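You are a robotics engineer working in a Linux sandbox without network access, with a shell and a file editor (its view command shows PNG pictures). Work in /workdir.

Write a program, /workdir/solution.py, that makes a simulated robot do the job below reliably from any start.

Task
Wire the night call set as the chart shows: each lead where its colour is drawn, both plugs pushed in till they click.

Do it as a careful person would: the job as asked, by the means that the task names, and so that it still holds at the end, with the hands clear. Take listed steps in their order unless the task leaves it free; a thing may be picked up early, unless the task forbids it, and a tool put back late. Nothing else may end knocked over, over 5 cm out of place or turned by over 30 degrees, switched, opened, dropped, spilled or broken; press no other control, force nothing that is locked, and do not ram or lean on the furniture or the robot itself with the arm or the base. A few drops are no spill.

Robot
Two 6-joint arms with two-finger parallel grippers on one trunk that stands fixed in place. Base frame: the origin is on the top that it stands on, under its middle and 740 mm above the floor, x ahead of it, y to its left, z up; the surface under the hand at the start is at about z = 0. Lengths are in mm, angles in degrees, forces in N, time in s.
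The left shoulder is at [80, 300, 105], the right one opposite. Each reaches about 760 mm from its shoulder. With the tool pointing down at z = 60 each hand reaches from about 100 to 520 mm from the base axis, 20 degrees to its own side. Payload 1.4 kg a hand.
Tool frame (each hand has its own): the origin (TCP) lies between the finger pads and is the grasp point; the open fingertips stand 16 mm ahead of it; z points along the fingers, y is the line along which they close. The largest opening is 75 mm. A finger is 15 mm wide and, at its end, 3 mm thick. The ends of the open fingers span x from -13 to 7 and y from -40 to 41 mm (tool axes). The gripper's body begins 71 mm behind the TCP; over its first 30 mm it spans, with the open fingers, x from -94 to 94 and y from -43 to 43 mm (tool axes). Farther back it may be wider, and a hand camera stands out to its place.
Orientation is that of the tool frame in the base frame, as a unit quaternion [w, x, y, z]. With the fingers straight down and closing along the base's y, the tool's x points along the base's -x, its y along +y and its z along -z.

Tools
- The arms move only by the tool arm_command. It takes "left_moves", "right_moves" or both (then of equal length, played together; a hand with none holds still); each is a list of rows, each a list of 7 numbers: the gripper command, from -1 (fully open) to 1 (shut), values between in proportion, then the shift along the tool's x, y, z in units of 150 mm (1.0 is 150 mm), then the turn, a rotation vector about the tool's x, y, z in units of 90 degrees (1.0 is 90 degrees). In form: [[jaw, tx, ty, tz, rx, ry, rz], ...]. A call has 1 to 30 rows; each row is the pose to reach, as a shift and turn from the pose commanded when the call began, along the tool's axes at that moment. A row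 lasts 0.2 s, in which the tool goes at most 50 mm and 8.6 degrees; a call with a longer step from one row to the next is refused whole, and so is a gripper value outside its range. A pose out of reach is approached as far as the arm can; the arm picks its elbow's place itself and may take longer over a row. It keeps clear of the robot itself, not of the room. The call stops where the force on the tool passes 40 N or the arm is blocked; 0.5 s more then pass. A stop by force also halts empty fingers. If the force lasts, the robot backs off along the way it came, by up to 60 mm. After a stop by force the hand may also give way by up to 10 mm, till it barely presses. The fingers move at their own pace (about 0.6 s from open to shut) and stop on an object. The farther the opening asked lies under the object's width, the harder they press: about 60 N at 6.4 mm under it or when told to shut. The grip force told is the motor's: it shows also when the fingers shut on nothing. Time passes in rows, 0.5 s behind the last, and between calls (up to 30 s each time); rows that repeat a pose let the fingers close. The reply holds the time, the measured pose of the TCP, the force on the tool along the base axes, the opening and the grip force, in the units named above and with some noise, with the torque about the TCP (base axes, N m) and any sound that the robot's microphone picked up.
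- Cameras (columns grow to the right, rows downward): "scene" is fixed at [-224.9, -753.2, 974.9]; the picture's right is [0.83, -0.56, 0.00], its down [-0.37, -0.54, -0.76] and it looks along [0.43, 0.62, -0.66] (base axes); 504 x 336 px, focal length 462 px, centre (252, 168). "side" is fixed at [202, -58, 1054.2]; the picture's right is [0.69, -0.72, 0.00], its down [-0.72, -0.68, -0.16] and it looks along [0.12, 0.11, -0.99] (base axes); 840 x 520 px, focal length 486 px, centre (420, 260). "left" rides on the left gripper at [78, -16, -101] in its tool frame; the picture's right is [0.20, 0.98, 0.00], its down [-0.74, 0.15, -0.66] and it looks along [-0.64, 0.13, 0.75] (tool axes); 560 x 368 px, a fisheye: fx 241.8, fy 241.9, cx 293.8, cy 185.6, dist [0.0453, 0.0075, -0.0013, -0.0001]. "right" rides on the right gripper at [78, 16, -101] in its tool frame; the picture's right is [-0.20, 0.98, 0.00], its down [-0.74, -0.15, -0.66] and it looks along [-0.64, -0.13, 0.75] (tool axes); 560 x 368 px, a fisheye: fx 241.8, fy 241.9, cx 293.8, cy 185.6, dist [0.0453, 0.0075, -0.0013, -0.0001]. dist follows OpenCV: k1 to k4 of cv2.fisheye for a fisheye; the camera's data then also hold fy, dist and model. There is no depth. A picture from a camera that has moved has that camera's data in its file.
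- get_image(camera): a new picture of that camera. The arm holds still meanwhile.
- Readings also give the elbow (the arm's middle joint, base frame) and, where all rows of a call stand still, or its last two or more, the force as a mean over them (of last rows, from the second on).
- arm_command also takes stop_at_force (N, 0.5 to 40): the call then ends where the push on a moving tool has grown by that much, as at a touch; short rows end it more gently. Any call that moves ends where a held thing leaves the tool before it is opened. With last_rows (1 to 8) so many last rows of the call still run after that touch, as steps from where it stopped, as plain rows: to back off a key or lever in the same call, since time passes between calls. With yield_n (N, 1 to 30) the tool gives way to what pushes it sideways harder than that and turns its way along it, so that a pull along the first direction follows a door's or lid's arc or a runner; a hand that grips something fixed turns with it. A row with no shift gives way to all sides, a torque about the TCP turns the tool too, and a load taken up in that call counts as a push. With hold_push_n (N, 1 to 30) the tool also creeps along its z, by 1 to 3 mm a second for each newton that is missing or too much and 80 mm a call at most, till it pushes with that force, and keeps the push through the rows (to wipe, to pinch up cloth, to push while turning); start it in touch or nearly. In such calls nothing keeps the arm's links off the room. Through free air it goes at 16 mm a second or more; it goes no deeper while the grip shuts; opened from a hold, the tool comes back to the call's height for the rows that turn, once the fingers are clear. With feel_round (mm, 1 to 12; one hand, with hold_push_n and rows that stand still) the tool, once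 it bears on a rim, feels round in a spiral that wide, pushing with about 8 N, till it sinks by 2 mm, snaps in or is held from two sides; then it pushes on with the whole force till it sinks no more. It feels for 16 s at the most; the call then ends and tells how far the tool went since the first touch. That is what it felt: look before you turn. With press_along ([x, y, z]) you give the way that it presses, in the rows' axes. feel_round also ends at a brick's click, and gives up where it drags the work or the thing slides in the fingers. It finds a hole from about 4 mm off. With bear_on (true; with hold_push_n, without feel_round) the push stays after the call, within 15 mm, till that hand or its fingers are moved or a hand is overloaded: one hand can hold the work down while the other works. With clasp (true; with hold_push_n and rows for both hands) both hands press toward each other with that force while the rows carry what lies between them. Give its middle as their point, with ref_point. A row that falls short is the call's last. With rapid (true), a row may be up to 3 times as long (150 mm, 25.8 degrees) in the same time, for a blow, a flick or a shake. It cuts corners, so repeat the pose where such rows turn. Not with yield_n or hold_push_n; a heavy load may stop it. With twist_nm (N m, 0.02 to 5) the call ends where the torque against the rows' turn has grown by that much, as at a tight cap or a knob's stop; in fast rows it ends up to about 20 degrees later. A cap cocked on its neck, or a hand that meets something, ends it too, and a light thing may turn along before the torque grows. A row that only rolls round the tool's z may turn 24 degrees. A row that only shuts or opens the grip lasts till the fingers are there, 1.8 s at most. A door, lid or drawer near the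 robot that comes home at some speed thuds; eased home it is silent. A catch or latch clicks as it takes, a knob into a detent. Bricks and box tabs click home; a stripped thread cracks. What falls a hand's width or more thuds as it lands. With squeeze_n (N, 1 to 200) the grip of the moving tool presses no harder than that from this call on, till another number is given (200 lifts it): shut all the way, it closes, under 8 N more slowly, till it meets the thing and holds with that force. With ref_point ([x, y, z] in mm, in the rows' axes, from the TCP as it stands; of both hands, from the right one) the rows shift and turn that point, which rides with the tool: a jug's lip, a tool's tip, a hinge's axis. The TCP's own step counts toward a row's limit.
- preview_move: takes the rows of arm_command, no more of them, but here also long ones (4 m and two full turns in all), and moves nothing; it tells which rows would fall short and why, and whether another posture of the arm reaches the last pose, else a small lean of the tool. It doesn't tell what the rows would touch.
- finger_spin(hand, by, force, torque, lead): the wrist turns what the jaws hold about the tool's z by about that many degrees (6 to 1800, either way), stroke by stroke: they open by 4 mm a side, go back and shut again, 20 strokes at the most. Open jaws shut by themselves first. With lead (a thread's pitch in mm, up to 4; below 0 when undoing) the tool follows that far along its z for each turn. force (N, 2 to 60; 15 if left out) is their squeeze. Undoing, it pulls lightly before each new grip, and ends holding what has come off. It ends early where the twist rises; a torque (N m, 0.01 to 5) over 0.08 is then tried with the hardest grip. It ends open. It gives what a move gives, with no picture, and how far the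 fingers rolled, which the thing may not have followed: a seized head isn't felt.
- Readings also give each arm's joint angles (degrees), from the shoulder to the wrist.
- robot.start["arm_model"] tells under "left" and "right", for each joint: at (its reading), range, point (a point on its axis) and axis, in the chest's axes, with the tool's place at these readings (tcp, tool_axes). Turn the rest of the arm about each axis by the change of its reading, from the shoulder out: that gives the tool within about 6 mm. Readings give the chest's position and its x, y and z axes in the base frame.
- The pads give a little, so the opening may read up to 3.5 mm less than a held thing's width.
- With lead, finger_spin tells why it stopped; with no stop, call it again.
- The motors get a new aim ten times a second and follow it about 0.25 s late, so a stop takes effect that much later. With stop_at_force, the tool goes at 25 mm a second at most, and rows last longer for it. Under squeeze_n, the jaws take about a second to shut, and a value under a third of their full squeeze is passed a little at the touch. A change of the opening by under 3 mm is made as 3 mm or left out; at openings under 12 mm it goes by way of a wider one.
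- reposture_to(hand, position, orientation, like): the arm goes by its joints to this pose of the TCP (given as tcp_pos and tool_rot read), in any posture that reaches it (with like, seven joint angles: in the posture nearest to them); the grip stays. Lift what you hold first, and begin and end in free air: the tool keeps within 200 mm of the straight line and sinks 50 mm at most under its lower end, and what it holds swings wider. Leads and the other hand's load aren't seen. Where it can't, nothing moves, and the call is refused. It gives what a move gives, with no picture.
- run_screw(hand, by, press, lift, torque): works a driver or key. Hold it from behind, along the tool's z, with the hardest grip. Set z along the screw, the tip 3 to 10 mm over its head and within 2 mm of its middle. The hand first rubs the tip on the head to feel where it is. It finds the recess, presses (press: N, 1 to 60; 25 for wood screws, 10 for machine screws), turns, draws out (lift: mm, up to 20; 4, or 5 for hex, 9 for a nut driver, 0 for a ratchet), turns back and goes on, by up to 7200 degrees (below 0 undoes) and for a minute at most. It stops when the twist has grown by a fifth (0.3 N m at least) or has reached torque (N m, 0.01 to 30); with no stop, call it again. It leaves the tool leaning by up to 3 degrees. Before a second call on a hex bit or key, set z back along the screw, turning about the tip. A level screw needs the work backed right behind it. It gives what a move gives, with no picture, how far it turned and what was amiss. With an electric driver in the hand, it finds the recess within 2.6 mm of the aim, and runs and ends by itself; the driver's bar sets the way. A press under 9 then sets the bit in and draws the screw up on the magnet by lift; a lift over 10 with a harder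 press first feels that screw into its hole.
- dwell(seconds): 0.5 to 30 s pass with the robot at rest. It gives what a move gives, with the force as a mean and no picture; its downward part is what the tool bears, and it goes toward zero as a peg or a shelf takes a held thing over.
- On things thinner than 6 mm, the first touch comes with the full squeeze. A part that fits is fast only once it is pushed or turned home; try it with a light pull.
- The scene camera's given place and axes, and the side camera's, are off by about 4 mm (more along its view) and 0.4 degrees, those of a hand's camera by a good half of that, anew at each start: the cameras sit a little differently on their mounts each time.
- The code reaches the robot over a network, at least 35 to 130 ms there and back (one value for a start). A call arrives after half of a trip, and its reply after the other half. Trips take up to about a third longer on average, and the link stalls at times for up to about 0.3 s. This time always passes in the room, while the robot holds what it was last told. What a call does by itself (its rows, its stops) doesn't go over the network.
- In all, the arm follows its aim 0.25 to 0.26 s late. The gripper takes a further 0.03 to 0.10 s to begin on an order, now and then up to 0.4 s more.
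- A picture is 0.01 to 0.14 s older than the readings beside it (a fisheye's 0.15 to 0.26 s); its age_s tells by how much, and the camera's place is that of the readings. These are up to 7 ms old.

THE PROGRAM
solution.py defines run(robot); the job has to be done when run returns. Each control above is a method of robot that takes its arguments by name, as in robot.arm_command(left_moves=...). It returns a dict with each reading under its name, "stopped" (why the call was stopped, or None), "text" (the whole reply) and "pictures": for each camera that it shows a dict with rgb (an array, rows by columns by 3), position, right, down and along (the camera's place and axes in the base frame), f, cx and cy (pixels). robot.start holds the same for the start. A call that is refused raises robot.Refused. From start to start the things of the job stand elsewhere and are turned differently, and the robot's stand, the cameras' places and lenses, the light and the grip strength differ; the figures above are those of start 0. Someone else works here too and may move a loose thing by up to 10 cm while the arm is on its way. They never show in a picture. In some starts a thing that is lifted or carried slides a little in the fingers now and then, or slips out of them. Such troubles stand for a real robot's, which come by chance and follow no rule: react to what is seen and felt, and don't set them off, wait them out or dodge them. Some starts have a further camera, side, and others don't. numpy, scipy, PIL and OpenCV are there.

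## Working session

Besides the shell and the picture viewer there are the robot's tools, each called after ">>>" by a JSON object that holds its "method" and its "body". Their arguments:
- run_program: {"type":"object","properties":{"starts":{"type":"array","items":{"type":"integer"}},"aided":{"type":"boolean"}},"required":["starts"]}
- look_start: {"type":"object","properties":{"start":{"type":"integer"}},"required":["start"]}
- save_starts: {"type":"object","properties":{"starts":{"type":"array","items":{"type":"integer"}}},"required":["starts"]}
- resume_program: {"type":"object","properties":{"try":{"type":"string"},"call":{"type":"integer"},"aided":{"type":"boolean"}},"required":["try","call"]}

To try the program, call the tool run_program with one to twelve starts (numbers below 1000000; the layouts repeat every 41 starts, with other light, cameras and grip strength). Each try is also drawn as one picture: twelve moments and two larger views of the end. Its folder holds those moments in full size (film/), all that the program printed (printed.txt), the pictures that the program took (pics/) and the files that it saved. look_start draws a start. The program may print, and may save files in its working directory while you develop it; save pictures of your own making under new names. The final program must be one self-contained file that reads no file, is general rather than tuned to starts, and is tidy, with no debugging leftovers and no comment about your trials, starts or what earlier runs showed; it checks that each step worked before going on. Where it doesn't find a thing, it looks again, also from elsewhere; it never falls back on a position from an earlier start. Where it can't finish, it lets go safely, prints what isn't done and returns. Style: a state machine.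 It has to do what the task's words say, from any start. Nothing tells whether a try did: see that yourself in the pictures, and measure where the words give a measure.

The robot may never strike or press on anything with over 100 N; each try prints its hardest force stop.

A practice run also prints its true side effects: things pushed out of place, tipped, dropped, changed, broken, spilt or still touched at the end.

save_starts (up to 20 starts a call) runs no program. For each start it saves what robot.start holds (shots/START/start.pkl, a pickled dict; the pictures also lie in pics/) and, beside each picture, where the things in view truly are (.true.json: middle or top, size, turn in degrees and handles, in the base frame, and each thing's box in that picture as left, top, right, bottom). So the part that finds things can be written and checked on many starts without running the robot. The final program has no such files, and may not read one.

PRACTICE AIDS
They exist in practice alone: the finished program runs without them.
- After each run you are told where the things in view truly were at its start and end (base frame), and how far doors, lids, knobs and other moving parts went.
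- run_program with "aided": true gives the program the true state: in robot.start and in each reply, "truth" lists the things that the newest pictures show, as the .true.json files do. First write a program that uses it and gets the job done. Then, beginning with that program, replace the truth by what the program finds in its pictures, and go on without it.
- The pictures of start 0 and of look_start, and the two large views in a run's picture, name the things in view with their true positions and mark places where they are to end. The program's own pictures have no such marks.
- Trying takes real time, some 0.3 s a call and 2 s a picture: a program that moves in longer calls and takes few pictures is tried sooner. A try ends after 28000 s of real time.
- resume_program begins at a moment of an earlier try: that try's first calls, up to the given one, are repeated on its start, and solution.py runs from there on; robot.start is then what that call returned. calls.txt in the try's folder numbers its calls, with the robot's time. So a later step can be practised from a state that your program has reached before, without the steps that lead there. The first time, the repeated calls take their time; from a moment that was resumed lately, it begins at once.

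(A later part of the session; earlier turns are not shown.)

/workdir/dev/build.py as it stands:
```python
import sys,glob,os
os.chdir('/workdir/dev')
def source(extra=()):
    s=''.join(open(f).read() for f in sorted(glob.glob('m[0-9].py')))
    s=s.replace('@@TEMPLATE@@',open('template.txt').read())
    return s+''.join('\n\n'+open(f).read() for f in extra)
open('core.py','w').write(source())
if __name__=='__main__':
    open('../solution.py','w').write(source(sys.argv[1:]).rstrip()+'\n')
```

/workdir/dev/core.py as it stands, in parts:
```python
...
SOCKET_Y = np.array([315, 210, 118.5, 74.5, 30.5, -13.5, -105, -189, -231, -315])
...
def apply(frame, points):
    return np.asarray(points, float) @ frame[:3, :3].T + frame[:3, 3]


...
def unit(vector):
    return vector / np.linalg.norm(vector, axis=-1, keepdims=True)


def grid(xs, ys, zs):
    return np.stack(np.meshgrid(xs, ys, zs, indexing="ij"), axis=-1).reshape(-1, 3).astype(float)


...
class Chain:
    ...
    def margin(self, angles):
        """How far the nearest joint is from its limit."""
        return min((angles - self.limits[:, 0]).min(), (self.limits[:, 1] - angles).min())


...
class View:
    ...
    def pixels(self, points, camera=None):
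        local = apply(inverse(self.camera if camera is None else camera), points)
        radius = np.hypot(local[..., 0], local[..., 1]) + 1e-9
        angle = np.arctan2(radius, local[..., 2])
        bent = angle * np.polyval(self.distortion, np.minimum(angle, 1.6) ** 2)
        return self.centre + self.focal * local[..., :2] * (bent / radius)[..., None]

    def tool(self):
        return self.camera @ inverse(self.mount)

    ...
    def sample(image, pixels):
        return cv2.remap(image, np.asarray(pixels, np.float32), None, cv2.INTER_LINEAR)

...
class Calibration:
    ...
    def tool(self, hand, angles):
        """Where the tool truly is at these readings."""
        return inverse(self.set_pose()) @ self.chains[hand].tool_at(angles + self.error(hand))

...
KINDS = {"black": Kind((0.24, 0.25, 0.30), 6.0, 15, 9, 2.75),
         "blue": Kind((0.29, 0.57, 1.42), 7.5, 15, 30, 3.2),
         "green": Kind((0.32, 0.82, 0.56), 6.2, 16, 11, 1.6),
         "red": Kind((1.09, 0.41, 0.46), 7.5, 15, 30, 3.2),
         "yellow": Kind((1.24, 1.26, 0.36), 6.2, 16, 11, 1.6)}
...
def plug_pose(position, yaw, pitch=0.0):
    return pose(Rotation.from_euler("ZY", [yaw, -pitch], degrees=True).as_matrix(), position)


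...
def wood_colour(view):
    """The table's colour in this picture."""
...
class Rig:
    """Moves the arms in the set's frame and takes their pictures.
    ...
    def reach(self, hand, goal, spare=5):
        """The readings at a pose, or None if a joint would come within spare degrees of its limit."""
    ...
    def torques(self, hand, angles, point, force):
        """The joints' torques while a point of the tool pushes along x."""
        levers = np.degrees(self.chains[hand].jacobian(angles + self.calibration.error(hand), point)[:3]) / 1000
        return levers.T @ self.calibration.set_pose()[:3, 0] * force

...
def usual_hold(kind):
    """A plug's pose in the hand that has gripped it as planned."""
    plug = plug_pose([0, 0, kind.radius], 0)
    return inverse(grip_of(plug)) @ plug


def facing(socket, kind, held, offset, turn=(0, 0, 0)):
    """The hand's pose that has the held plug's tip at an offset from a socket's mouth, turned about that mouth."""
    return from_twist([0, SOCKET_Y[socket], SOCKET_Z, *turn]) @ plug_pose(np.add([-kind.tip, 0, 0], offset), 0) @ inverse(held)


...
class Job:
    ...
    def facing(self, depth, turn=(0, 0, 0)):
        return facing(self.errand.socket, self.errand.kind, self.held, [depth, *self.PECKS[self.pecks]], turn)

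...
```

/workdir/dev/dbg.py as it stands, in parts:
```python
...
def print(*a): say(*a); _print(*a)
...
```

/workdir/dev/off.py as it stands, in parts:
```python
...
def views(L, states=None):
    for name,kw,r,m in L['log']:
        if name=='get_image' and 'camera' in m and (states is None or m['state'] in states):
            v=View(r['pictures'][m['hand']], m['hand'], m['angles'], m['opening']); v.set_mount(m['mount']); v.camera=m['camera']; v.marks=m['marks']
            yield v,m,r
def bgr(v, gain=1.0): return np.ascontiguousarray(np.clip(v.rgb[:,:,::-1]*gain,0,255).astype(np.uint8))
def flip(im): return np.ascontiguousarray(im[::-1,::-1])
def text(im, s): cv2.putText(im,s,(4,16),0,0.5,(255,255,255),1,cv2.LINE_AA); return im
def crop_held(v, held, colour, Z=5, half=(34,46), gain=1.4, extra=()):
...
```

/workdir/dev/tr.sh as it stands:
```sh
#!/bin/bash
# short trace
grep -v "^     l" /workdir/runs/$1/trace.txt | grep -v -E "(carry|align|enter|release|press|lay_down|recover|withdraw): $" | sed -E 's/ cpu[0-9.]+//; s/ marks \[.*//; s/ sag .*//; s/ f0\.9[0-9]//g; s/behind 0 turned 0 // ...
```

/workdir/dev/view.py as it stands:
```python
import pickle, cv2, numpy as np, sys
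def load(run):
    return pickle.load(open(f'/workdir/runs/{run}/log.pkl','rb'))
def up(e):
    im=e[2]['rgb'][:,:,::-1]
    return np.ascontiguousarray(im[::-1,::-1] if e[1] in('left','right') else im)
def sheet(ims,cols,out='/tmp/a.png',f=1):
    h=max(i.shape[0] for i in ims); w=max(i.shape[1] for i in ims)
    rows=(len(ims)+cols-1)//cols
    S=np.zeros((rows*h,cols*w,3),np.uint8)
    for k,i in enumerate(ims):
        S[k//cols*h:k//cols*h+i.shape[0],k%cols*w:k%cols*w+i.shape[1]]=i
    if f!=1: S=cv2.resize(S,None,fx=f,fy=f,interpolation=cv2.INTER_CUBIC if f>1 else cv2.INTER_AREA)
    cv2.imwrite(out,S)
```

```bash
cd /workdir/dev; ./tr.sh 014_start3 | cut -c1-200 | grep -v -E "align|enter|carry|release" | head -150
```

```text
#0 t3 find_set: 
#2 t11 survey: bla(-69,-16,-6) bla(-61,52,-6) blu(-97,-135,-12) blu(-83,-69,-11) gre(-85,274,-32) gre(-49,331,-32) red(-139,125,-32) red(-102,182,-32) yel(-53,-263,4) yel(-59,-196,4)
#8 t11 choose: right yellow(-53,-263,4) way 0 -> 9
#8 t15 approach: [ -52.8 -263.6] yaw 2.8 fit 0.96 cord 1.00 way 0 pull 0
#10 t20 grip: held [ 0.6  0.  -0.8  0.   0.1  0. ] w 10.8
#30 t43 survey: bla(-61,52,-7) bla(-69,-16,-7) blu(-97,-136,-11) blu(-83,-69,-11) gre(-85,273,-32) gre(-49,331,-32) red(-139,124,-32) red(-103,182,-31) yel(-58,-196,13)
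#36 t43 choose: right yellow(-58,-196,13) way 0 -> 8
#36 t47 approach: [ -57.4 -195.6] yaw 14.0 fit 0.98 cord 1.00 way 0 pull 0
#38 t52 grip: held [ 0.3  0.  -0.5  0.  -0.   0. ] w 10.6
#62 t80 survey: bla(-62,52,-7) bla(-69,-16,-7) blu(-97,-136,-11) blu(-83,-69,-11) gre(-85,273,-32) gre(-49,331,-31) red(-138,124,-32) red(-103,182,-32)
#68 t80 choose: left black(-62,52,-7) way 0 -> 3
#68 t84 approach: [-61.4  52.4] yaw -4.9 fit 0.94 cord 1.00 way 0 pull 0
#70 t89 grip: held [ 0.2  0.  -0.8  0.   0.2  0. ] w 10.7
#88 t110 survey: bla(-67,-18,-11) blu(-97,-136,-11) blu(-83,-69,-11) gre(-85,273,-31) gre(-49,330,-31) red(-138,125,-32) red(-102,182,-32)
#94 t110 choose: right black(-67,-18,-11) way 0 -> (array([-100.,  -24.]), 0)
#94 t114 approach: [-67.4 -17.4] yaw -12.8 fit 0.95 cord 1.00 way 0 pull 0
#96 t118 grip: held [ 0.5  0.  -0.4  0.   0.1  0. ] w 10.7
#106 t131 survey: bla(-93,-35,-37) blu(-97,-136,-11) blu(-83,-69,-11) gre(-85,273,-32) gre(-49,330,-31) red(-138,124,-32) red(-102,182,-32)
#112 t131 choose: left black(-93,-35,-37) way 0 -> 0
#112 t136 approach: [-93.2 -36.2] yaw -38.6 fit 0.97 cord 1.00 way 0 pull 0
#114 t141 grip: held [ 1.1  0.  -0.7  0.   0.1  0. ] w 10.8
     !! stopped in row 2 (left hand): the arm was blocked; the commanded pose is now the measured one
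#154 t189 survey: blu(-97,-135,-11) blu(-83,-69,-11) gre(-49,330,-32) gre(-88,275,-32) red(-138,125,-32) red(-103,182,-32)
#160 t189 choose: left blue(-83,-69,-11) way 0 -> 2
#160 t194 approach: [-83.9 -68.8] yaw -11.7 fit 0.98 cord 1.00 way 0 pull 0
#162 t199 grip: held [-0.8  0.  -1.9  0.   0.3  0. ] w 13.4
#186 t228 survey: blu(-95,-126,-58) gre(-87,274,-33) gre(-49,330,-32) red(-138,125,-32) red(-103,182,-32)
#192 t228 choose: left blue(-95,-126,-58) way 0 -> 1
#192 t233 approach: [ -94.8 -127.4] yaw -59.9 fit 0.98 cord 1.00 way 0 pull 0
#194 t238 grip: held [-1.5  0.  -2.7  0.   0.5  0. ] w 13.5
#247 t302 survey: gre(-49,330,-32) gre(-87,275,-32) red(-138,125,-32) red(-103,182,-33)
#253 t302 choose: left red(-138,125,-32) way 0 -> 5
#253 t307 approach: [-137.9  124.6] yaw -33.6 fit 0.98 cord 0.87 way 18 pull 0
#255 t307 choose: left green(-87,275,-32) way 0 -> 4
#255 t310 approach: [-84.9 274.1] yaw -32.1 fit 0.99 cord 1.00 way 0 pull 0
#257 t315 grip: 
trouble in grip: the fingers are shut on 9.2 mm
#264 t324 survey: gre(-49,330,-32) gre(-85,273,-35) red(-138,125,-32) red(-103,182,-31)
#270 t324 choose: left red(-138,125,-32) way 0 -> 5
#270 t329 approach: [-138.3  124.8] yaw -33.3 fit 0.98 cord 0.89 way 15 pull 0
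#272 t329 choose: left red(-138,124,-33) way 15 -> 5
#272 t331 approach: [-137.9  124.8] yaw -33.3 fit 0.99 cord 0.86 way 17 pull 0
#274 t336 grip: held [ 1.   0.  -0.3  0.  -0.1  0. ] w 13.4
#297 t363 survey: gre(-85,273,-35) gre(-49,330,-32) red(-105,216,44)
#303 t363 choose: right red(-105,216,44) way 3 -> 6
#303 t368 approach: [-106.  217.] yaw 43.8 fit 0.98 cord 0.98 way 81 pull 0
#305 t368 choose: right red(-106,216,43) behind 114 turned 0 way 0 -> (array([-214.,   12.]), 0)
#305 t371 approach: [-177.3  128.6] yaw 63.8 fit 0.98 cord 0.98 way 0 pull 0
#307 t376 grip: 
trouble in grip: the fingers are shut on 0.0 mm
#314 t386 survey: gre(-85,272,-35) gre(-48,330,-32) red(-112,223,61)
#320 t386 choose: right red(-112,223,61) way 0 -> 6
#320 t391 approach: [-113.2  224.7] yaw 60.6 fit 0.98 cord 0.91 way 81 pull 19
#322 t391 choose: left green(-85,272,-35) behind 42 turned 0 way 0 -> (array([-166.,  312.]), 0)
#322 t396 approach: [-120.1  296.5] yaw -31.9 fit 0.98 cord 1.00 way 0 pull 0
#324 t401 grip: held [-2.   0.  -2.8  0.   0.2  0. ] w 1.1
#334 t415 survey: gre(-111,298,-12) gre(-62,333,-24) red(-112,221,61)
#340 t415 choose: right red(-112,221,61) way 25 -> 6
#340 t420 approach: [-112.4  223.9] yaw 62.8 fit 0.98 cord 0.94 way 82 pull 0
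#342 t420 choose: left green(-111,298,-12) way 0 -> 4
#342 t424 approach: [-110.8  299. ] yaw -12.1 fit 0.98 cord 1.00 way 0 pull 0
#344 t429 grip: held [-0.5  0.   0.1  0.   0.   0. ] w 10.6
#365 t455 survey: gre(-74,290,50) red(-112,223,63)
#371 t455 choose: left green(-74,290,50) way 16 -> (array([-112.,   96.]), 0)
#371 t461 approach: [-74.1 290. ] yaw 51.5 fit 0.98 cord 1.00 way 147 pull 40
#373 t461 choose: right red(-112,223,63) behind 74 turned 0 way 4 -> (array([-234.,   36.]), 0)
#373 t466 approach: [-146.8  158. ] yaw 63.2 fit 0.98 cord 0.62 way 20 pull 20
#375 t466 choose: right red(-113,225,63) behind 66 turned 0 way 7 -> (array([-166.,  120.]), 0)
#375 t469 approach: [-142.6  166.1] yaw 63.5 fit 0.97 cord 0.92 way 6 pull 25
#377 t480 grip: held [-1.8  0.  -5.6  0.   0.3  0. ] w 2.9
#388 t494 survey: gre(-94,260,58) red(-91,164,54)
#394 t494 choose: left green(-94,260,58) way 0 -> (array([-100.,   72.]), 0)
#394 t500 approach: [-93.  260.7] yaw 59.4 fit 0.99 cord 1.00 way 109 pull 32
#396 t500 choose: right red(-91,164,54) behind 34 turned 0 way 0 -> (array([-158.,  108.]), 0)
#396 t505 approach: [-110.5  136.3] yaw 56.0 fit 0.97 cord 1.00 way 0 pull 82
#398 t512 grip: held [-2.7  0.  -6.3  0.   0.8  0. ] w 1.2
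#409 t526 survey: gre(-94,257,60) red(-131,134,44)
#415 t526 choose: right red(-131,134,44) way 1 -> 6
#415 t530 approach: [-131.8  134.9] yaw 45.3 fit 0.98 cord 1.00 way 1 pull 20
#417 t536 grip: held [-0.2  0.  -0.7  0.   0.1  0. ] w 13.3
#445 t568 survey: gre(-130,196,62)
#451 t568 choose: right green(-130,196,62) way 9 -> 7
#451 t572 approach: [-131.5  197.2] yaw 66.8 fit 0.98 cord 1.00 way 81 pull 0
#453 t572 choose: right green(-131,197,66) behind 82 turned 0 way 0 -> (array([-218.,   96.]), 0)
#453 t576 approach: [-157.9  119.8] yaw 76.8 fit 0.98 cord 1.00 way 0 pull 67
#455 t580 grip: 
trouble in grip: the fingers are shut on 0.0 mm
#462 t591 survey: gre(-138,190,70)
#468 t591 choose: right green(-138,190,70) behind 90 turned 0 way 0 -> (array([-226.,   96.]), 0)
#468 t596 approach: [-164.9  105. ] yaw 70.5 fit 0.98 cord 1.00 way 0 pull 63
#470 t603 grip: held [-1.4  0.  -4.4  0.   0.1  0. ] w 1.3
#481 t617 survey: gre(-150,126,31)
#487 t617 choose: left green(-150,126,31) behind 34 turned 0 way 0 -> (array([-194.,  108.]), 0)
#487 t621 approach: [-179.9  109.4] yaw 31.4 fit 0.98 cord 1.00 way 0 pull 0
#489 t626 grip: held [ 0.1  0.  -4.1  0.   0.3  0. ] w 1.0
#499 t638 survey: gre(-165,131,33)
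#505 t638 choose: left green(-165,131,33) behind 34 turned 0 way 5 -> (array([-194.,  108.]), 0)
#505 t642 approach: [-193.8  112.3] yaw 33.5 fit 0.98 cord 1.00 way 0 pull 0
#507 t647 grip: held [-0.   0.  -4.1  0.  -0.1  0. ] w 1.6
#517 t660 survey: gre(-165,127,33)
#523 t660 choose: right green(-165,127,33) way 25 -> 7
#523 t664 approach: [-165.5  128.1] yaw 33.4 fit 0.99 cord 1.00 way 0 pull 0
#525 t669 grip: held [-2.4  0.  -0.7  0.   0.3  0. ] w 10.9
#556 t707 survey: 
#562 t707 choose: 
FILLED [0, 1, 2, 3, 4, 5, 6, 7, 8, 9] troubles 3 rounds 30
```

```bash
cd /workdir/dev; cat t18.py; ls ../shots | wc -l; ls ../shots/1 ../shots/1/pics; python3 - <<'E'
import json
d=json.load(open('/workdir/shots/1/pics/000_scene.true.json'))
print(json.dumps(d)[:3000])
E
```

```text
import pickle,json,glob,cv2,numpy as np
from view import sheet
ims=[]
for s in range(30):
    st=pickle.load(open(f'/workdir/shots/{s}/start.pkl','rb'))
    if 'side' not in st['pictures']: continue
    p=st['pictures']['side']; xs,ys=np.arange(470,90,-1/0.62),np.arange(500,-400,-1/0.62)
    P=np.stack(np.broadcast_arrays(xs[:,None],ys[None],4.0),-1)-p['position']
    z=P@p['along']; u=p['cx']+p['f']*(P@p['right'])/z; v=p['cy']+p['f']*(P@p['down'])/z
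    im=cv2.remap(p['rgb'][...,::-1],u.astype('f'),v.astype('f'),cv2.INTER_CUBIC); im=np.ascontiguousarray(im)
    cv2.putText(im,str(s),(4,16),0,0.6,(255,255,255),2); ims.append(im)
print(len(ims)); sheet(ims,3)
30
../shots/1:
pics
start.pkl

../shots/1/pics:
000_left.json
000_left.png
000_left.true.json
000_right.json
000_right.png
000_right.true.json
000_scene.json
000_scene.png
000_scene.true.json
000_side.json
000_side.png
000_side.true.json
{"time_s": 0.0, "things": [{"name": "black lead", "centre": [304.0, -88.0, 2.0], "corners": [[241.0, -123.0, 2.0], [397.0, -112.0, 6.0], [390.0, -44.0, 6.0], [237.0, -71.0, 2.0]], "top_z": 6.0, "box": [254, 179, 310, 200]}, {"name": "black plug", "centre": [412.0, -41.0, 6.0], "size": [12.0, 12.0, 48.0], "yaw": -83.0, "tilt": 90, "foot_top_z": [0.0, 12.0], "box": [242, 181, 255, 187]}, {"name": "black plug", "centre": [420.0, -109.0, 6.0], "size": [12.0, 12.0, 48.0], "yaw": -83.0, "tilt": 90, "foot_top_z": [0.0, 12.0], "box": [256, 175, 269, 181]}, {"name": "blue lead", "centre": [210.0, -52.0, 4.0], "corners": [[294.0, -100.0, 8.0], [305.0, -32.0, 7.0], [149.0, -17.0, 2.0], [138.0, -64.0, 2.0]], "top_z": 8.0, "box": [272, 189, 326, 216]}, {"name": "blue plug", "centre": [337.0, -36.0, 8.0], "size": [15.0, 15.0, 69.0], "yaw": -98.0, "tilt": 90, "foot_top_z": [0.0, 15.0], "box": [258, 187, 273, 196]}, {"name": "blue plug", "centre": [326.0, -104.0, 8.0], "size": [15.0, 15.0, 69.0], "yaw": -98.0, "tilt": 89, "foot_top_z": [-1.0, 16.0], "box": [276, 182, 291, 191]}, {"name": "red lead", "centre": [240.0, 150.0, 3.0], "corners": [[181.0, 107.0, 2.0], [336.0, 138.0, 7.0], [320.0, 204.0, 7.0], [170.0, 160.0, 2.0]], "top_z": 7.0, "box": [204, 219, 271, 234]}, {"name": "red plug", "centre": [351.0, 212.0, 8.0], "size": [15.0, 15.0, 69.0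], "yaw": -77.0, "tilt": 90, "foot_top_z": [0.0, 15.0], "box": [184, 212, 206, 221]}, {"name": "red plug", "centre": [367.0, 145.0, 8.0], "size": [15.0, 15.0, 69.0], "yaw": -77.0, "tilt": 90, "foot_top_z": [0.0, 15.0], "box": [200, 203, 214, 210]}, {"name": "green lead", "centre": [254.0, 367.0, 2.0], "corners": [[343.0, 328.0, 6.0], [346.0, 396.0, 6.0], [191.0, 395.0, 2.0], [186.0, 343.0, 2.0]], "top_z": 6.0, "box": [132, 232, 194, 270]}, {"name": "green plug", "centre": [371.0, 395.0, 6.0], "size": [12.0, 12.0, 53.0], "yaw": -93.0, "tilt": 90, "foot_top_z": [0.0, 12.0], "box": [122, 233, 134, 243]}, {"name": "green plug", "centre": [367.0, 327.0, 6.0], "size": [12.0, 12.0, 53.0], "yaw": -93.0, "tilt": 90, "foot_top_z": [0.0, 12.0], "box": [148, 225, 159, 234]}, {"name": "yellow lead", "centre": [303.0, -230.0, 2.0], "corners": [[238.0, -260.0, 2.0], [395.0, -261.0, 6.0], [393.0, -193.0, 6.0], [233.0, -210.0, 2.0]], "top_z": 6.0, "box": [287, 168, 339, 187]}, {"name": "yellow plug", "centre": [417.0, -192.0, 6.0], "size": [12.0, 12.0, 53.0], "yaw": -88.0, "tilt": 90, "foot_top_z": [0.0, 12.0], "box": [275, 169, 287, 174]}, {"name": "yellow plug", "centre": [420.0, -260.0, 6.0], "size": [12.0, 12.0, 53.0], "yaw": -88.0, "tilt": 90, "foot_top_z": [0.0, 12.0], "box": [288, 163, 301, 169]}]}
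```

```bash
cd /workdir/dev; python3 - <<'E'
import json,glob,numpy as np
for s in range(30):
    T={}
    for cam in ('side','scene'):
        try: d=json.load(open(f'/workdir/shots/{s}/pics/000_{cam}.true.json'))
        except: continue
        for t in d['things']: T[(t['name'],tuple(t['centre']))]=t
    T=list(T.values())
    if s==0: print([ (t['name'],t['centre']) for t in T if 'plug' not in t['name'] and 'lead' not in t['name']])
    rail=[t for t in T if 'rail' in t['name']]
    r=np.array(rail[0]['centre']) if rail else np.zeros(3)
    out=[]
    for c in 'green red black blue yellow'.split():
        P=np.array([t['centre'] for t in T if t['name']==c+' plug'])-r
        y=[t['yaw']+90 for t in T if t['name']==c+' plug']
        out.append('%s(%4d,%4d,%3d)'%(c[:3],*P.mean(0)[:2],np.mean(y)))
    print('%2d'%s,r[:2],' '.join(out))
E
```

```text
[]
 0 [0. 0.] gre( 309, 292, 10) red( 359, 158, 19) bla( 393, -20, 22) blu( 314,-113,-18) yel( 402,-205,  3)
 1 [0. 0.] gre( 369, 361, -3) red( 359, 178, 13) bla( 416, -75,  7) blu( 331, -70, -8) yel( 418,-226,  2)
 2 [0. 0.] gre( 353, 368,-25) red( 354, 206,  2) bla( 390,  60, -2) blu( 380,-103, 30) yel( 296,-216, 12)
 3 [0. 0.] gre( 410, 251,-32) red( 363,  97,-32) bla( 410, -32, -7) blu( 394,-155,-11) yel( 422,-280,  5)
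 4 [0. 0.] gre( 317, 267,-22) red( 342, 117, 21) bla( 318, -40,-11) blu( 228, -87, 12) yel( 354,-321,-19)
 5 [0. 0.] gre( 298, 297,-12) red( 363, 202,-33) bla( 424,  44, 12) blu( 403, -90, 10) yel( 400,-248, 31)
 6 [0. 0.] gre( 269, 386,-30) red( 357, 282, -4) bla( 406, 167,-19) blu( 402,  46, -9) yel( 301,-109,  4)
 7 [0. 0.] gre( 298, 313, 26) red( 336, 168, 25) bla( 377,  10,-12) blu( 367,-121,-25) yel( 392,-286, 10)
 8 [0. 0.] gre( 373, 452,-16) red( 339, 242,  9) bla( 357,  66, -1) blu( 262,  -4, -6) yel( 360, -58, 16)
 9 [0. 0.] gre( 385, 403, 15) red( 339, 246, -2) bla( 339, 112,  3) blu( 405, -16, 26) yel( 337,-134, 14)
10 [0. 0.] gre( 321, 278, -2) red( 328, 161,  1) bla( 354,  27, 12) blu( 256, -53,  3) yel( 349,-130, -1)
11 [0. 0.] gre( 338, 311,-17) red( 360, 164,  5) bla( 366,  53,-15) blu( 386, -85, 37) yel( 312,-207,-34)
12 [0. 0.] gre( 394, 355, 23) red( 346, 187,-27) bla( 413,  95, -1) blu( 366, -78,  0) yel( 301,-191,-34)
13 [0. 0.] gre( 364, 420, 22) red( 360, 275,-14) bla( 406, 141, 33) blu( 333, -62, 28) yel( 271,-155, 43)
14 [0. 0.] gre( 327, 359, 20) red( 329, 234, 12) bla( 371,  71,-19) blu( 277,  -1, 10) yel( 265,-171,-11)
15 [0. 0.] gre( 403, 399,-32) red( 339, 212, 20) bla( 353,  63,-21) blu( 398, -60, 20) yel( 312,-212, 33)
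16 [0. 0.] gre( 417, 233, 16) red( 347, 170, 26) bla( 401, -30, 24) blu( 301, -76, 19) yel( 317,-200,-21)
17 [0. 0.] gre( 411, 231,-15) red( 362, 112, 11) bla( 418, -94,  5) blu( 303,-130,-14) yel( 377,-262,-29)
18 [0. 0.] gre( 400, 291,-32) red( 407, 170, 12) bla( 370,  50, 11) blu( 399, -83,  2) yel( 429,-283, -4)
19 [0. 0.] gre( 414, 383,-17) red( 345, 192,  7) bla( 432,  86, -3) blu( 287,   8, 10) yel( 414,-130,  5)
20 [0. 0.] gre( 354, 336, 35) red( 357, 168, 16) bla( 416, -41,  7) blu( 319, -84,-12) yel( 401,-269, 29)
21 [0. 0.] gre( 399, 394, 13) red( 319, 271,-23) bla( 411, 200, 33) blu( 299,  33,-17) yel( 339,-105, 34)
22 [0. 0.] gre( 357, 355,  3) red( 399, 158,  6) bla( 315,  94,-13) blu( 339, -56,  6) yel( 386,-277,-36)
23 [0. 0.] gre( 312, 297, -2) red( 366, 187, 34) bla( 353,  13,  7) blu( 356,-102, -3) yel( 361,-257,-13)
24 [0. 0.] gre( 298, 249, -6) red( 384, 137, -8) bla( 416, -23, -3) blu( 394,-167,-40) yel( 334,-301,  9)
25 [0. 0.] gre( 375, 325,  2) red( 329, 166, 17) bla( 428, -31,  3) blu( 346, -97,-13) yel( 417,-280,  6)
26 [0. 0.] gre( 385, 317,  9) red( 342, 135,-16) bla( 401,  20, 28) blu( 374,-129,-20) yel( 388,-324, 22)
27 [0. 0.] gre( 349, 404, 16) red( 350, 272, 22) bla( 374,  64, -5) blu( 359, -56,  9) yel( 299,-157, 31)
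28 [0. 0.] gre( 423, 395,-11) red( 356, 171, 23) bla( 396,  46,-12) blu( 333, -66,-21) yel( 309,-251,  0)
29 [0. 0.] gre( 301, 300,-27) red( 377, 174,  0) bla( 398,  51,-16) blu( 373, -95, 20) yel( 320,-238,  1)
```

```bash
cd /workdir/dev; cat > t19.py <<'E'
import sys
from off import *
L=load(sys.argv[1]); want=[int(a) for a in sys.argv[2:]]
ims=[]
for v,m,r in views(L,['approach']):
    if any(0<m['n']-w<=2 for w in want):
        ims.append(text(flip(bgr(v,1.2)),'#%d %s'%(m['n'],m['colour'])))
sheet(ims,3)
E
python3 t19.py 014_start3 253 303 320 371 373 394 396 451 468
```

```text
(no output)
```

View /tmp/a.png

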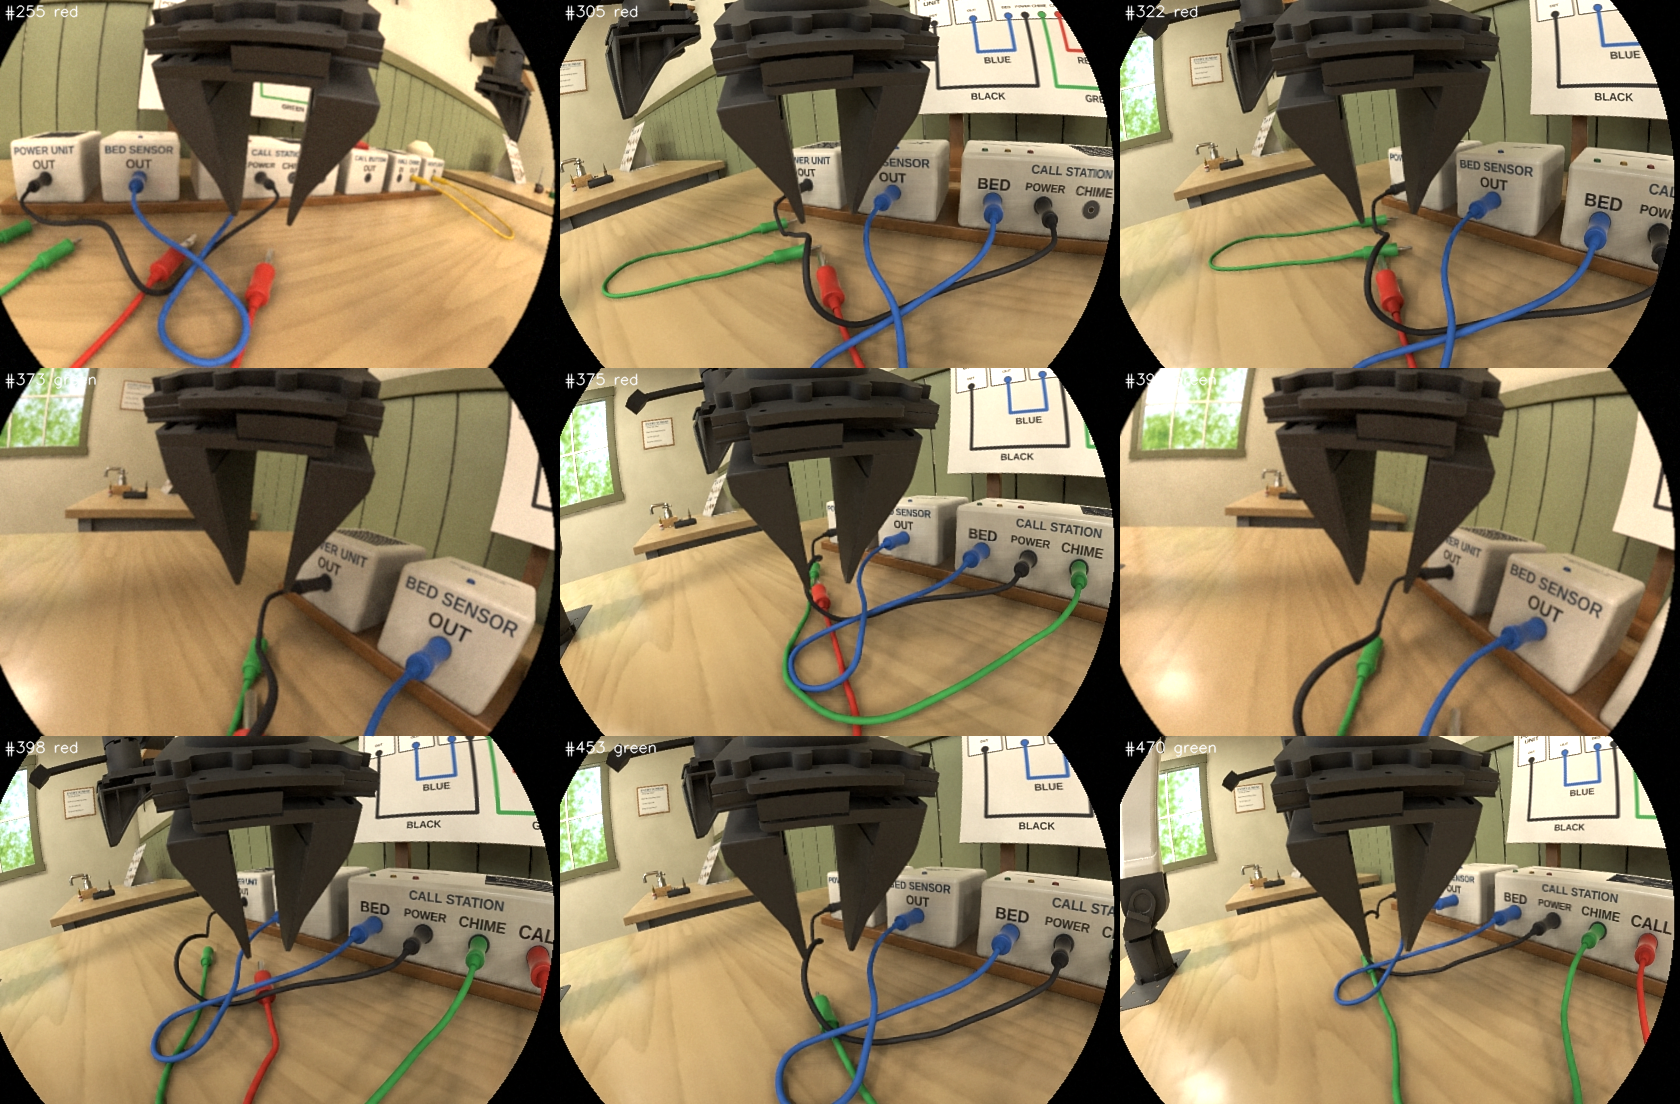

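```bash
cd /workdir/dev; cat > t20.py <<'E'
from off import *
L=load('014_start3'); st=L['log'][0][2]
class R: start=st
rig=Rig(R)
print(rig.chains['left'].limits.T)
kind=KINDS['red']; held=usual_hold(kind); point=apply(held,[kind.tip,0,0])
for X in (410,487):
  print('face x',X)
  for y in (450,300,200,100,0,-100,-150,-200,-250,-300,-350):
    rig.calibration.state[:6]=[X,y-SOCKET_Y[4],0,0,0,0]
    row=[]
    for roll in (40,20,0,-15,-30,-45,-60,-75):
        g=facing(4,kind,held,[kind.pin,0,0],(roll,0,0))
        a=rig.reach('left',g,0)
        if a is None: row.append('      -       '); continue
        e=np.degrees(rig.torques('left',a,point,22)/rig.STIFFNESS)
        row.append('m%3d e%3d/%3d '%(rig.chains['left'].margin(a),np.abs(e).max(),rig.chains['left'].margin(a+e)))
    print('%5d'%y,*row)
E
python3 t20.py
```

```text
[[-148.  -88.    2.  -88.    2. -118.]
 [ 173.  118.  175.   88.  178.  118.]]
face x 410
  450 m 34 e 22/ 40  m 43 e 26/ 48  m 53 e 25/ 57  m 54 e 23/ 48  m 44 e 20/ 35  m 31 e 17/ 22  m 14 e 14/ 10        -       
  300 m 43 e 23/ 43  m 44 e 27/ 49  m 43 e 29/ 48  m 43 e 28/ 49  m 44 e 25/ 49  m 38 e 21/ 38  m 23 e 17/ 25  m 10 e 12/ 13 
  200 m 38 e 20/ 30  m 55 e 24/ 49  m 48 e 27/ 52  m 43 e 27/ 48  m 38 e 25/ 43  m 34 e 22/ 39  m 30 e 17/ 35  m 22 e 17/ 30 
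  100 m 25 e 16/ 24  m 44 e 21/ 39  m 60 e 23/ 57  m 50 e 24/ 55  m 42 e 23/ 46  m 33 e 20/ 38  m 26 e 17/ 31  m 20 e 20/ 12 
    0       -        m 27 e 17/ 34  m 50 e 20/ 48  m 66 e 20/ 59  m 53 e 19/ 57  m 42 e 17/ 46  m 33 e 19/ 35  m 18 e 20/ 11 
 -100       -              -        m 35 e 16/ 43  m 57 e 17/ 52  m 62 e 17/ 61  m 57 e 18/ 57  m 48 e 20/ 40  m 25 e 21/ 19 
 -150       -              -        m 18 e 17/ 25  m 49 e 17/ 49  m 59 e 18/ 57  m 54 e 19/ 54  m 47 e 20/ 45  m 29 e 21/ 24 
 -200       -              -              -        m 37 e 18/ 38  m 57 e 18/ 54  m 52 e 19/ 52  m 45 e 20/ 45  m 35 e 21/ 30 
 -250       -              -              -              -        m 49 e 19/ 48  m 50 e 20/ 50  m 44 e 20/ 44  m 36 e 21/ 36 
 -300       -              -              -              -              -        m 48 e 20/ 48  m 42 e 20/ 42  m 35 e 21/ 35 
 -350       -              -              -              -              -              -        m 41 e 21/ 41  m 35 e 21/ 35 
face x 487
  450 m 52 e 23/ 57  m 61 e 26/ 65  m 62 e 27/ 67  m 54 e 25/ 53  m 45 e 22/ 40  m 34 e 19/ 26  m 21 e 15/ 13        -       
  300 m 45 e 23/ 48  m 61 e 27/ 66  m 61 e 29/ 66  m 61 e 28/ 66  m 55 e 25/ 57  m 40 e 22/ 43  m 26 e 17/ 31  m 13 e 11/ 23 
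  200 m 39 e 21/ 35  m 57 e 26/ 54  m 64 e 28/ 69  m 60 e 28/ 65  m 56 e 25/ 61  m 49 e 22/ 57  m 35 e 16/ 48  m 24 e 17/ 35 
  100 m 26 e 19/ 27  m 44 e 23/ 44  m 58 e 25/ 62  m 67 e 25/ 72  m 59 e 24/ 64  m 51 e 20/ 56  m 45 e 16/ 43  m 31 e 19/ 23 
    0       -        m 23 e 20/ 38  m 47 e 22/ 53  m 63 e 22/ 65  m 70 e 21/ 74  m 59 e 18/ 59  m 51 e 18/ 42  m 29 e 20/ 22 
 -100       -              -        m 24 e 19/ 27  m 51 e 19/ 57  m 67 e 18/ 67  m 61 e 18/ 61  m 52 e 19/ 47  m 34 e 21/ 28 
 -150       -              -              -        m 40 e 18/ 38  m 64 e 17/ 63  m 58 e 18/ 58  m 50 e 19/ 50  m 38 e 21/ 32 
 -200       -              -              -              -        m 49 e 17/ 47  m 56 e 19/ 56  m 48 e 20/ 48  m 38 e 21/ 38 
 -250       -              -              -              -              -        m 53 e 19/ 51  m 47 e 20/ 47  m 38 e 21/ 38 
 -300       -              -              -              -              -              -        m 45 e 20/ 45  m 37 e 21/ 37 
 -350       -              -              -              -              -              -              -        m 36 e 21/ 36 
```

```bash
cd /workdir/dev; cat > t21.py <<'E'
import sys
from off import *
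ims=[]
for run in sys.argv[1:]:
    L=load(run)
    for v,m,r in views(L,['carry']):
        ims.append(text(crop_held(v,None,m['colour'],Z=3,half=(32,46)),'%s #%d'%(run[-1],m['n'])))
print(len(ims)); sheet(ims,9)
E
python3 t21.py 014_start1 014_start2 014_start3
```

```text
29
```

View /tmp/a.png

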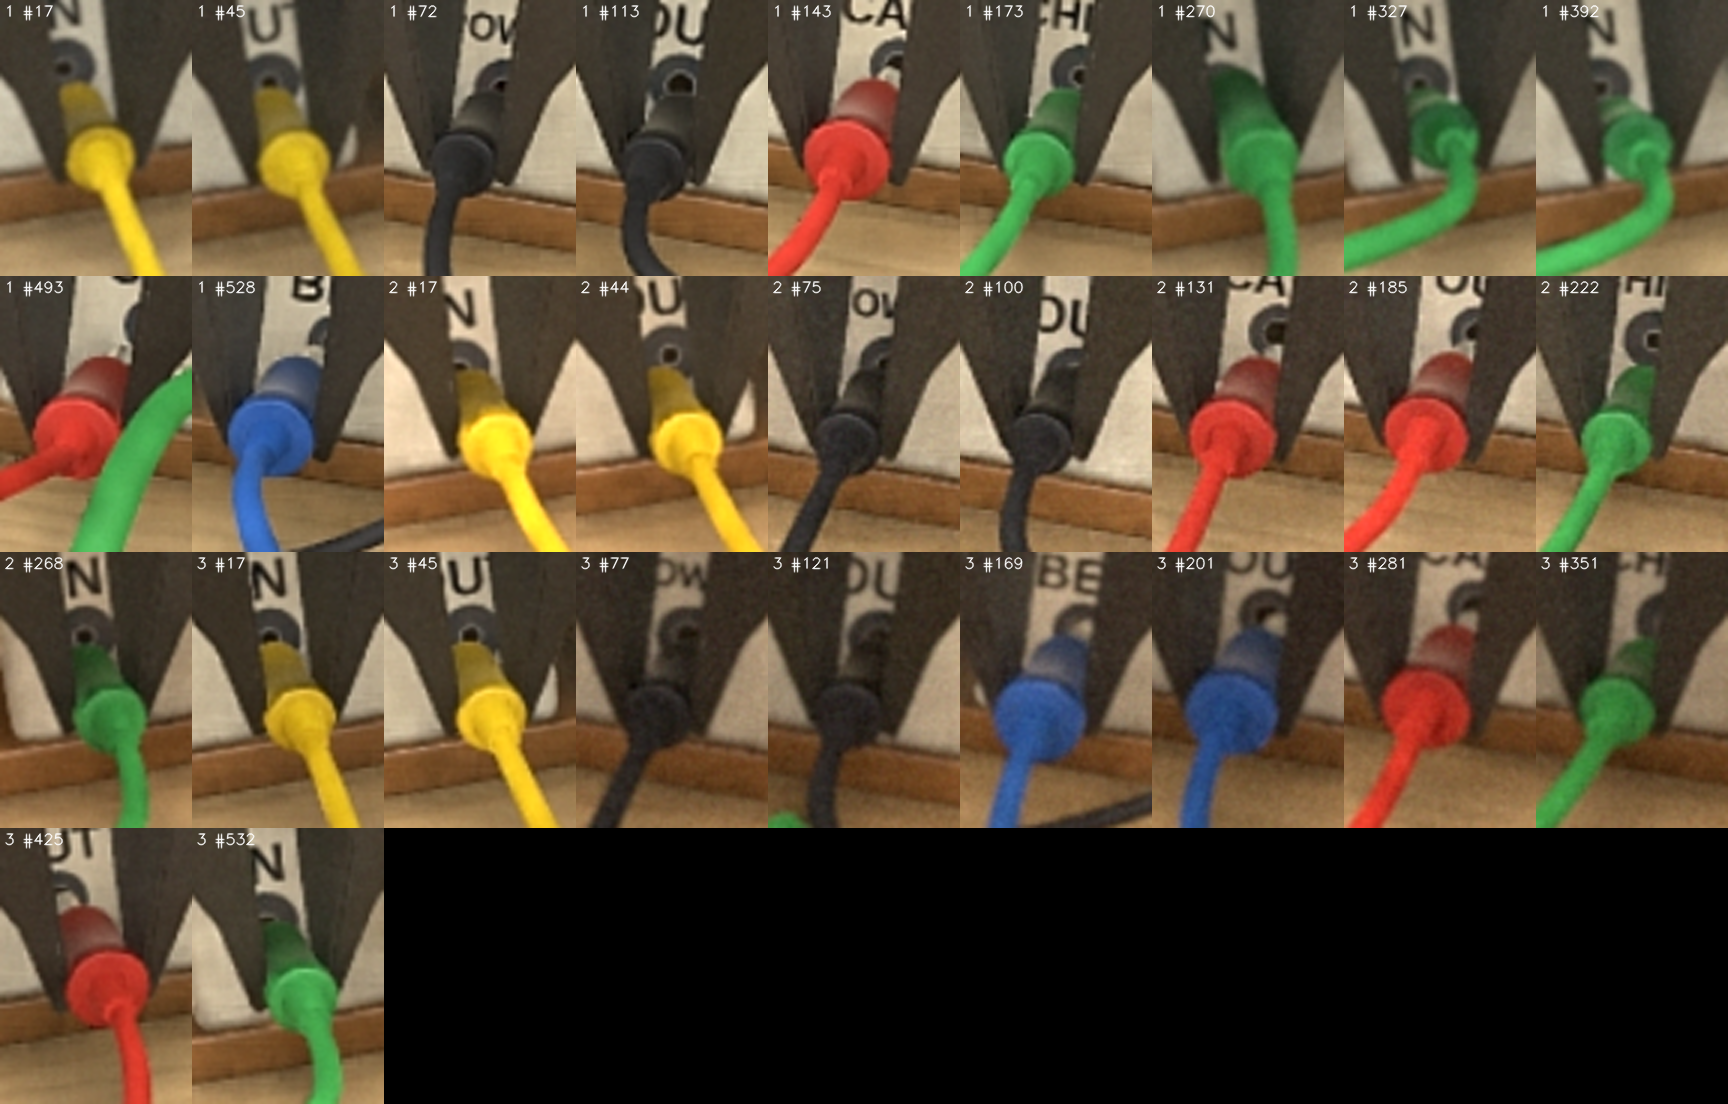

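```bash
cd /workdir/dev; cat > t22.py <<'E'
import sys
from off import *
def rim_scores(view, held, kind, x, angles, colour, offsets):
    """How plainly the picture shows the rim of the grip at x, for each offset of it."""
    rim = np.c_[np.full(len(angles), x), np.outer(np.sin(angles), [1, 0]) + np.outer(np.cos(angles), [0, 1])] * [1, kind.radius - RIM, kind.radius - RIM]
    step = 0.55 * unit(rim * [0, 1, 1])
    unlike = cv2.GaussianBlur(np.linalg.norm(view.rgb - colour, axis=2), (0, 0), 0.5)
    inner, outer = (view.sample(unlike, view.pixels(apply(held, offsets[:, None] + rim + side * step), view.mount)) for side in (-1, 1))
    edge = (outer - inner) / (0.35 * inner + 25)
    return (edge / (1 + np.abs(edge) / 2)).mean(axis=1)
RIM=0.1
def fit_held(view, name, held):
    kind = KINDS[name]
    near = np.round(view.pixels(apply(held, grid([-kind.half], np.arange(-5, 5.1, .5), np.arange(-9, 9.1, .5))), view.mount)).astype(int)
    colours = view.rgb[near[:, 1], near[:, 0]]
    wood = wood_colour(view)
    tint = kind.tint * wood
    like = -colours.sum(axis=1) if name == 'black' else colours @ (unit(tint) - 0.9*unit(wood)*(unit(wood)@unit(tint)))
    like = -colours.sum(axis=1) if name == 'black' else (colours/wood) @ (kind.tint - kind.tint.mean())
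    colour = np.median(colours[like >= np.percentile(like, 70)], axis=0)
    xs, ys, zs = np.arange(-6, 6.1, 1.5), np.arange(-1.5, 1.6, 0.5), np.arange(-10, 10.1, 0.25)
    offsets = grid(xs, ys, zs)
    shape = (len(xs), len(ys), len(zs))
    rear = rim_scores(view, held, kind, -kind.half, np.radians(np.arange(0, 360, 10)), colour, offsets).reshape(shape)
    front = rim_scores(view, held, kind, kind.half, np.radians(np.arange(-40, 41, 8)), colour * (1 if name == 'black' else 0.5), offsets).reshape(shape)
    x, y, zr, zf = np.meshgrid(xs, ys, zs, zs, indexing='ij')
    score = rear[..., :, None] + 0.5 * front[..., None, :] - 0.02 * ((x / 2) ** 2 + (y / 1.0) ** 2 + ((zr + zf) / 8) ** 2 + ((zf - zr) / 5) ** 2)
    b = np.unravel_index(score.argmax(), score.shape)
    pitch = np.degrees(np.arctan2(zf[b] - zr[b], 2 * kind.half))
    return held @ plug_pose([x[b], y[b], (zr[b] + zf[b]) / 2], 0, pitch), (x[b], y[b], (zr[b] + zf[b]) / 2, pitch, rear[b[:3]], front[b[0], b[1], b[3]])
def truth_held(v,m,r):
    k=KINDS[m['colour']]; H=m['set']@v.tool()@m['held']; mine=apply(H,[(k.tip-k.half-9.5)/2,0,0])
    T=[t for t in r.get('truth',[]) if t['name']==m['colour']+' plug' and np.linalg.norm(np.array(t['centre'])-mine)<25]
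    if not T: return None
    t=T[0]; return np.array(t['centre'])-mine, (t['tilt']-90), np.degrees(np.arcsin(H[2,0]))
if __name__=='__main__':
  ims=[]
  for run in sys.argv[1:]:
    L=load(run)
    for v,m,r in views(L,['carry']):
        H,p=fit_held(v,m['colour'],m['held']); t=truth_held(v,m,r)
        print(run[-1],m['n'],m['colour'][:3],np.array(p), t and ('true d %s pitch %.1f'%(t[0], t[1]-t[2])))
        ims.append(text(crop_held(v,H,m['colour'],Z=3,half=(32,46)),'%s #%d'%(run[-1],m['n'])))
  sheet(ims,9)
E
python3 t22.py 014_start1 014_start2 014_start3
```

```text
1 17 yel [1.5  1.5  0.   0.   0.76 0.36] true d [ 2.4  -4.97  0.09] pitch 0.5
1 45 yel [ 1.5   1.    3.38 12.77  0.78  0.61] true d [ 3.48 -5.07 -0.17] pitch -0.1
1 72 bla [ 0.    1.   -0.88  0.48  0.32  0.54] true d [ 5.99 -4.85  0.27] pitch 0.2
1 113 bla [ 0.    0.5   3.75 15.82  0.39  1.01] true d [10.17 -4.29 -0.76] pitch -0.0
1 143 red [ 0.    0.   -0.12 -1.43  0.66  0.85] true d [ 6.3  -5.17 -0.08] pitch 0.3
1 173 gre [ 0.    0.    4.25 13.19  0.65  0.53] true d [ 8.32 -5.31  0.01] pitch 0.3
1 270 gre [0.   0.   3.   4.47 0.37 0.61] true d [-5.73 -3.92  7.54] pitch 7.0
1 327 gre [1.5  1.   5.5  3.58 0.29 0.78] true d [ 2.27 -4.3   3.63] pitch -10.0
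1 392 gre [1.5  1.5  6.62 4.02 0.47 0.56] true d [ 2.97 -4.56  3.12] pitch -10.4
1 493 red [ 1.5   0.5  -0.62 -1.43  0.59  0.98] true d [ 5.34 -5.36  0.67] pitch 0.5
1 528 blu [ 1.5   0.5  -0.88 -0.48  0.72  0.93] true d [ 7.01 -5.77  0.49] pitch 0.0
2 17 yel [ 1.5   0.    1.5  -1.79  0.88  0.39] true d [9.6  8.79 2.35] pitch -0.2
2 44 yel [ 0.    0.    0.88 -2.24  0.85  0.39] true d [6.64 9.58 2.21] pitch 0.2
2 75 bla [ 1.5   0.5  -0.88  1.43  0.4   0.46] true d [-3.03 10.06  0.63] pitch 0.2
2 100 bla [1.5  0.5  1.12 9.   0.44 0.7 ] true d [-11.    10.27   0.68] pitch -0.0
2 131 red [ 0.    0.   -0.38 -1.43  0.61  0.81] true d [-1.25 10.07 -0.14] pitch -0.1
2 185 red [ 0.    0.   -0.12 -0.48  0.68  0.82] true d [ 1.07 10.01  1.42] pitch 0.0
2 222 gre [ 1.5   0.    4.62 18.57  0.67  0.67] true d [-1.38 10.    0.39] pitch 0.7
2 268 gre [ 0.    0.    4.75 12.34  0.52  0.73] true d [ 5.45 10.44  2.46] pitch 0.2
3 17 yel [ 0.    0.    3.88 11.91  0.79  0.61] true d [-14.23 -11.73   1.08] pitch 0.2
3 45 yel [ 1.5   0.   -0.38 -2.24  0.9   0.44] true d [-11.88 -12.41   0.93] pitch 0.0
3 77 bla [ 1.5   0.5   3.   14.04  0.29  0.71] true d [ -3.63 -13.41   0.79] pitch 0.2
3 121 bla [ 1.5   0.5   2.38 12.68  0.31  0.79] true d [  1.03 -12.53   1.41] pitch -0.2
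3 169 blu [ 0.   -0.5   0.12 -2.39  0.6   0.46] true d [ -4.12 -13.16   0.83] pitch -0.3
3 201 blu [ 0.   -0.5   6.25 14.04  0.59  0.59] true d [ -1.53 -12.45   3.27] pitch 0.4
3 281 red [ 0.   -0.5  -0.25 -0.95  0.6   0.6 ] true d [ -7.18 -13.36   1.75] pitch 0.6
3 351 gre [ 0.   -0.5   0.25 -5.36  0.58  0.35] true d [ -4.72 -12.72   2.71] pitch -2.1
3 425 red [ 0.    0.    0.5  -0.95  0.67  0.78] true d [ -9.77 -12.     2.63] pitch 1.4
3 532 gre [-1.5   0.5   4.5   8.    0.57  0.71] true d [-11.21 -11.46   4.12] pitch 1.1
```

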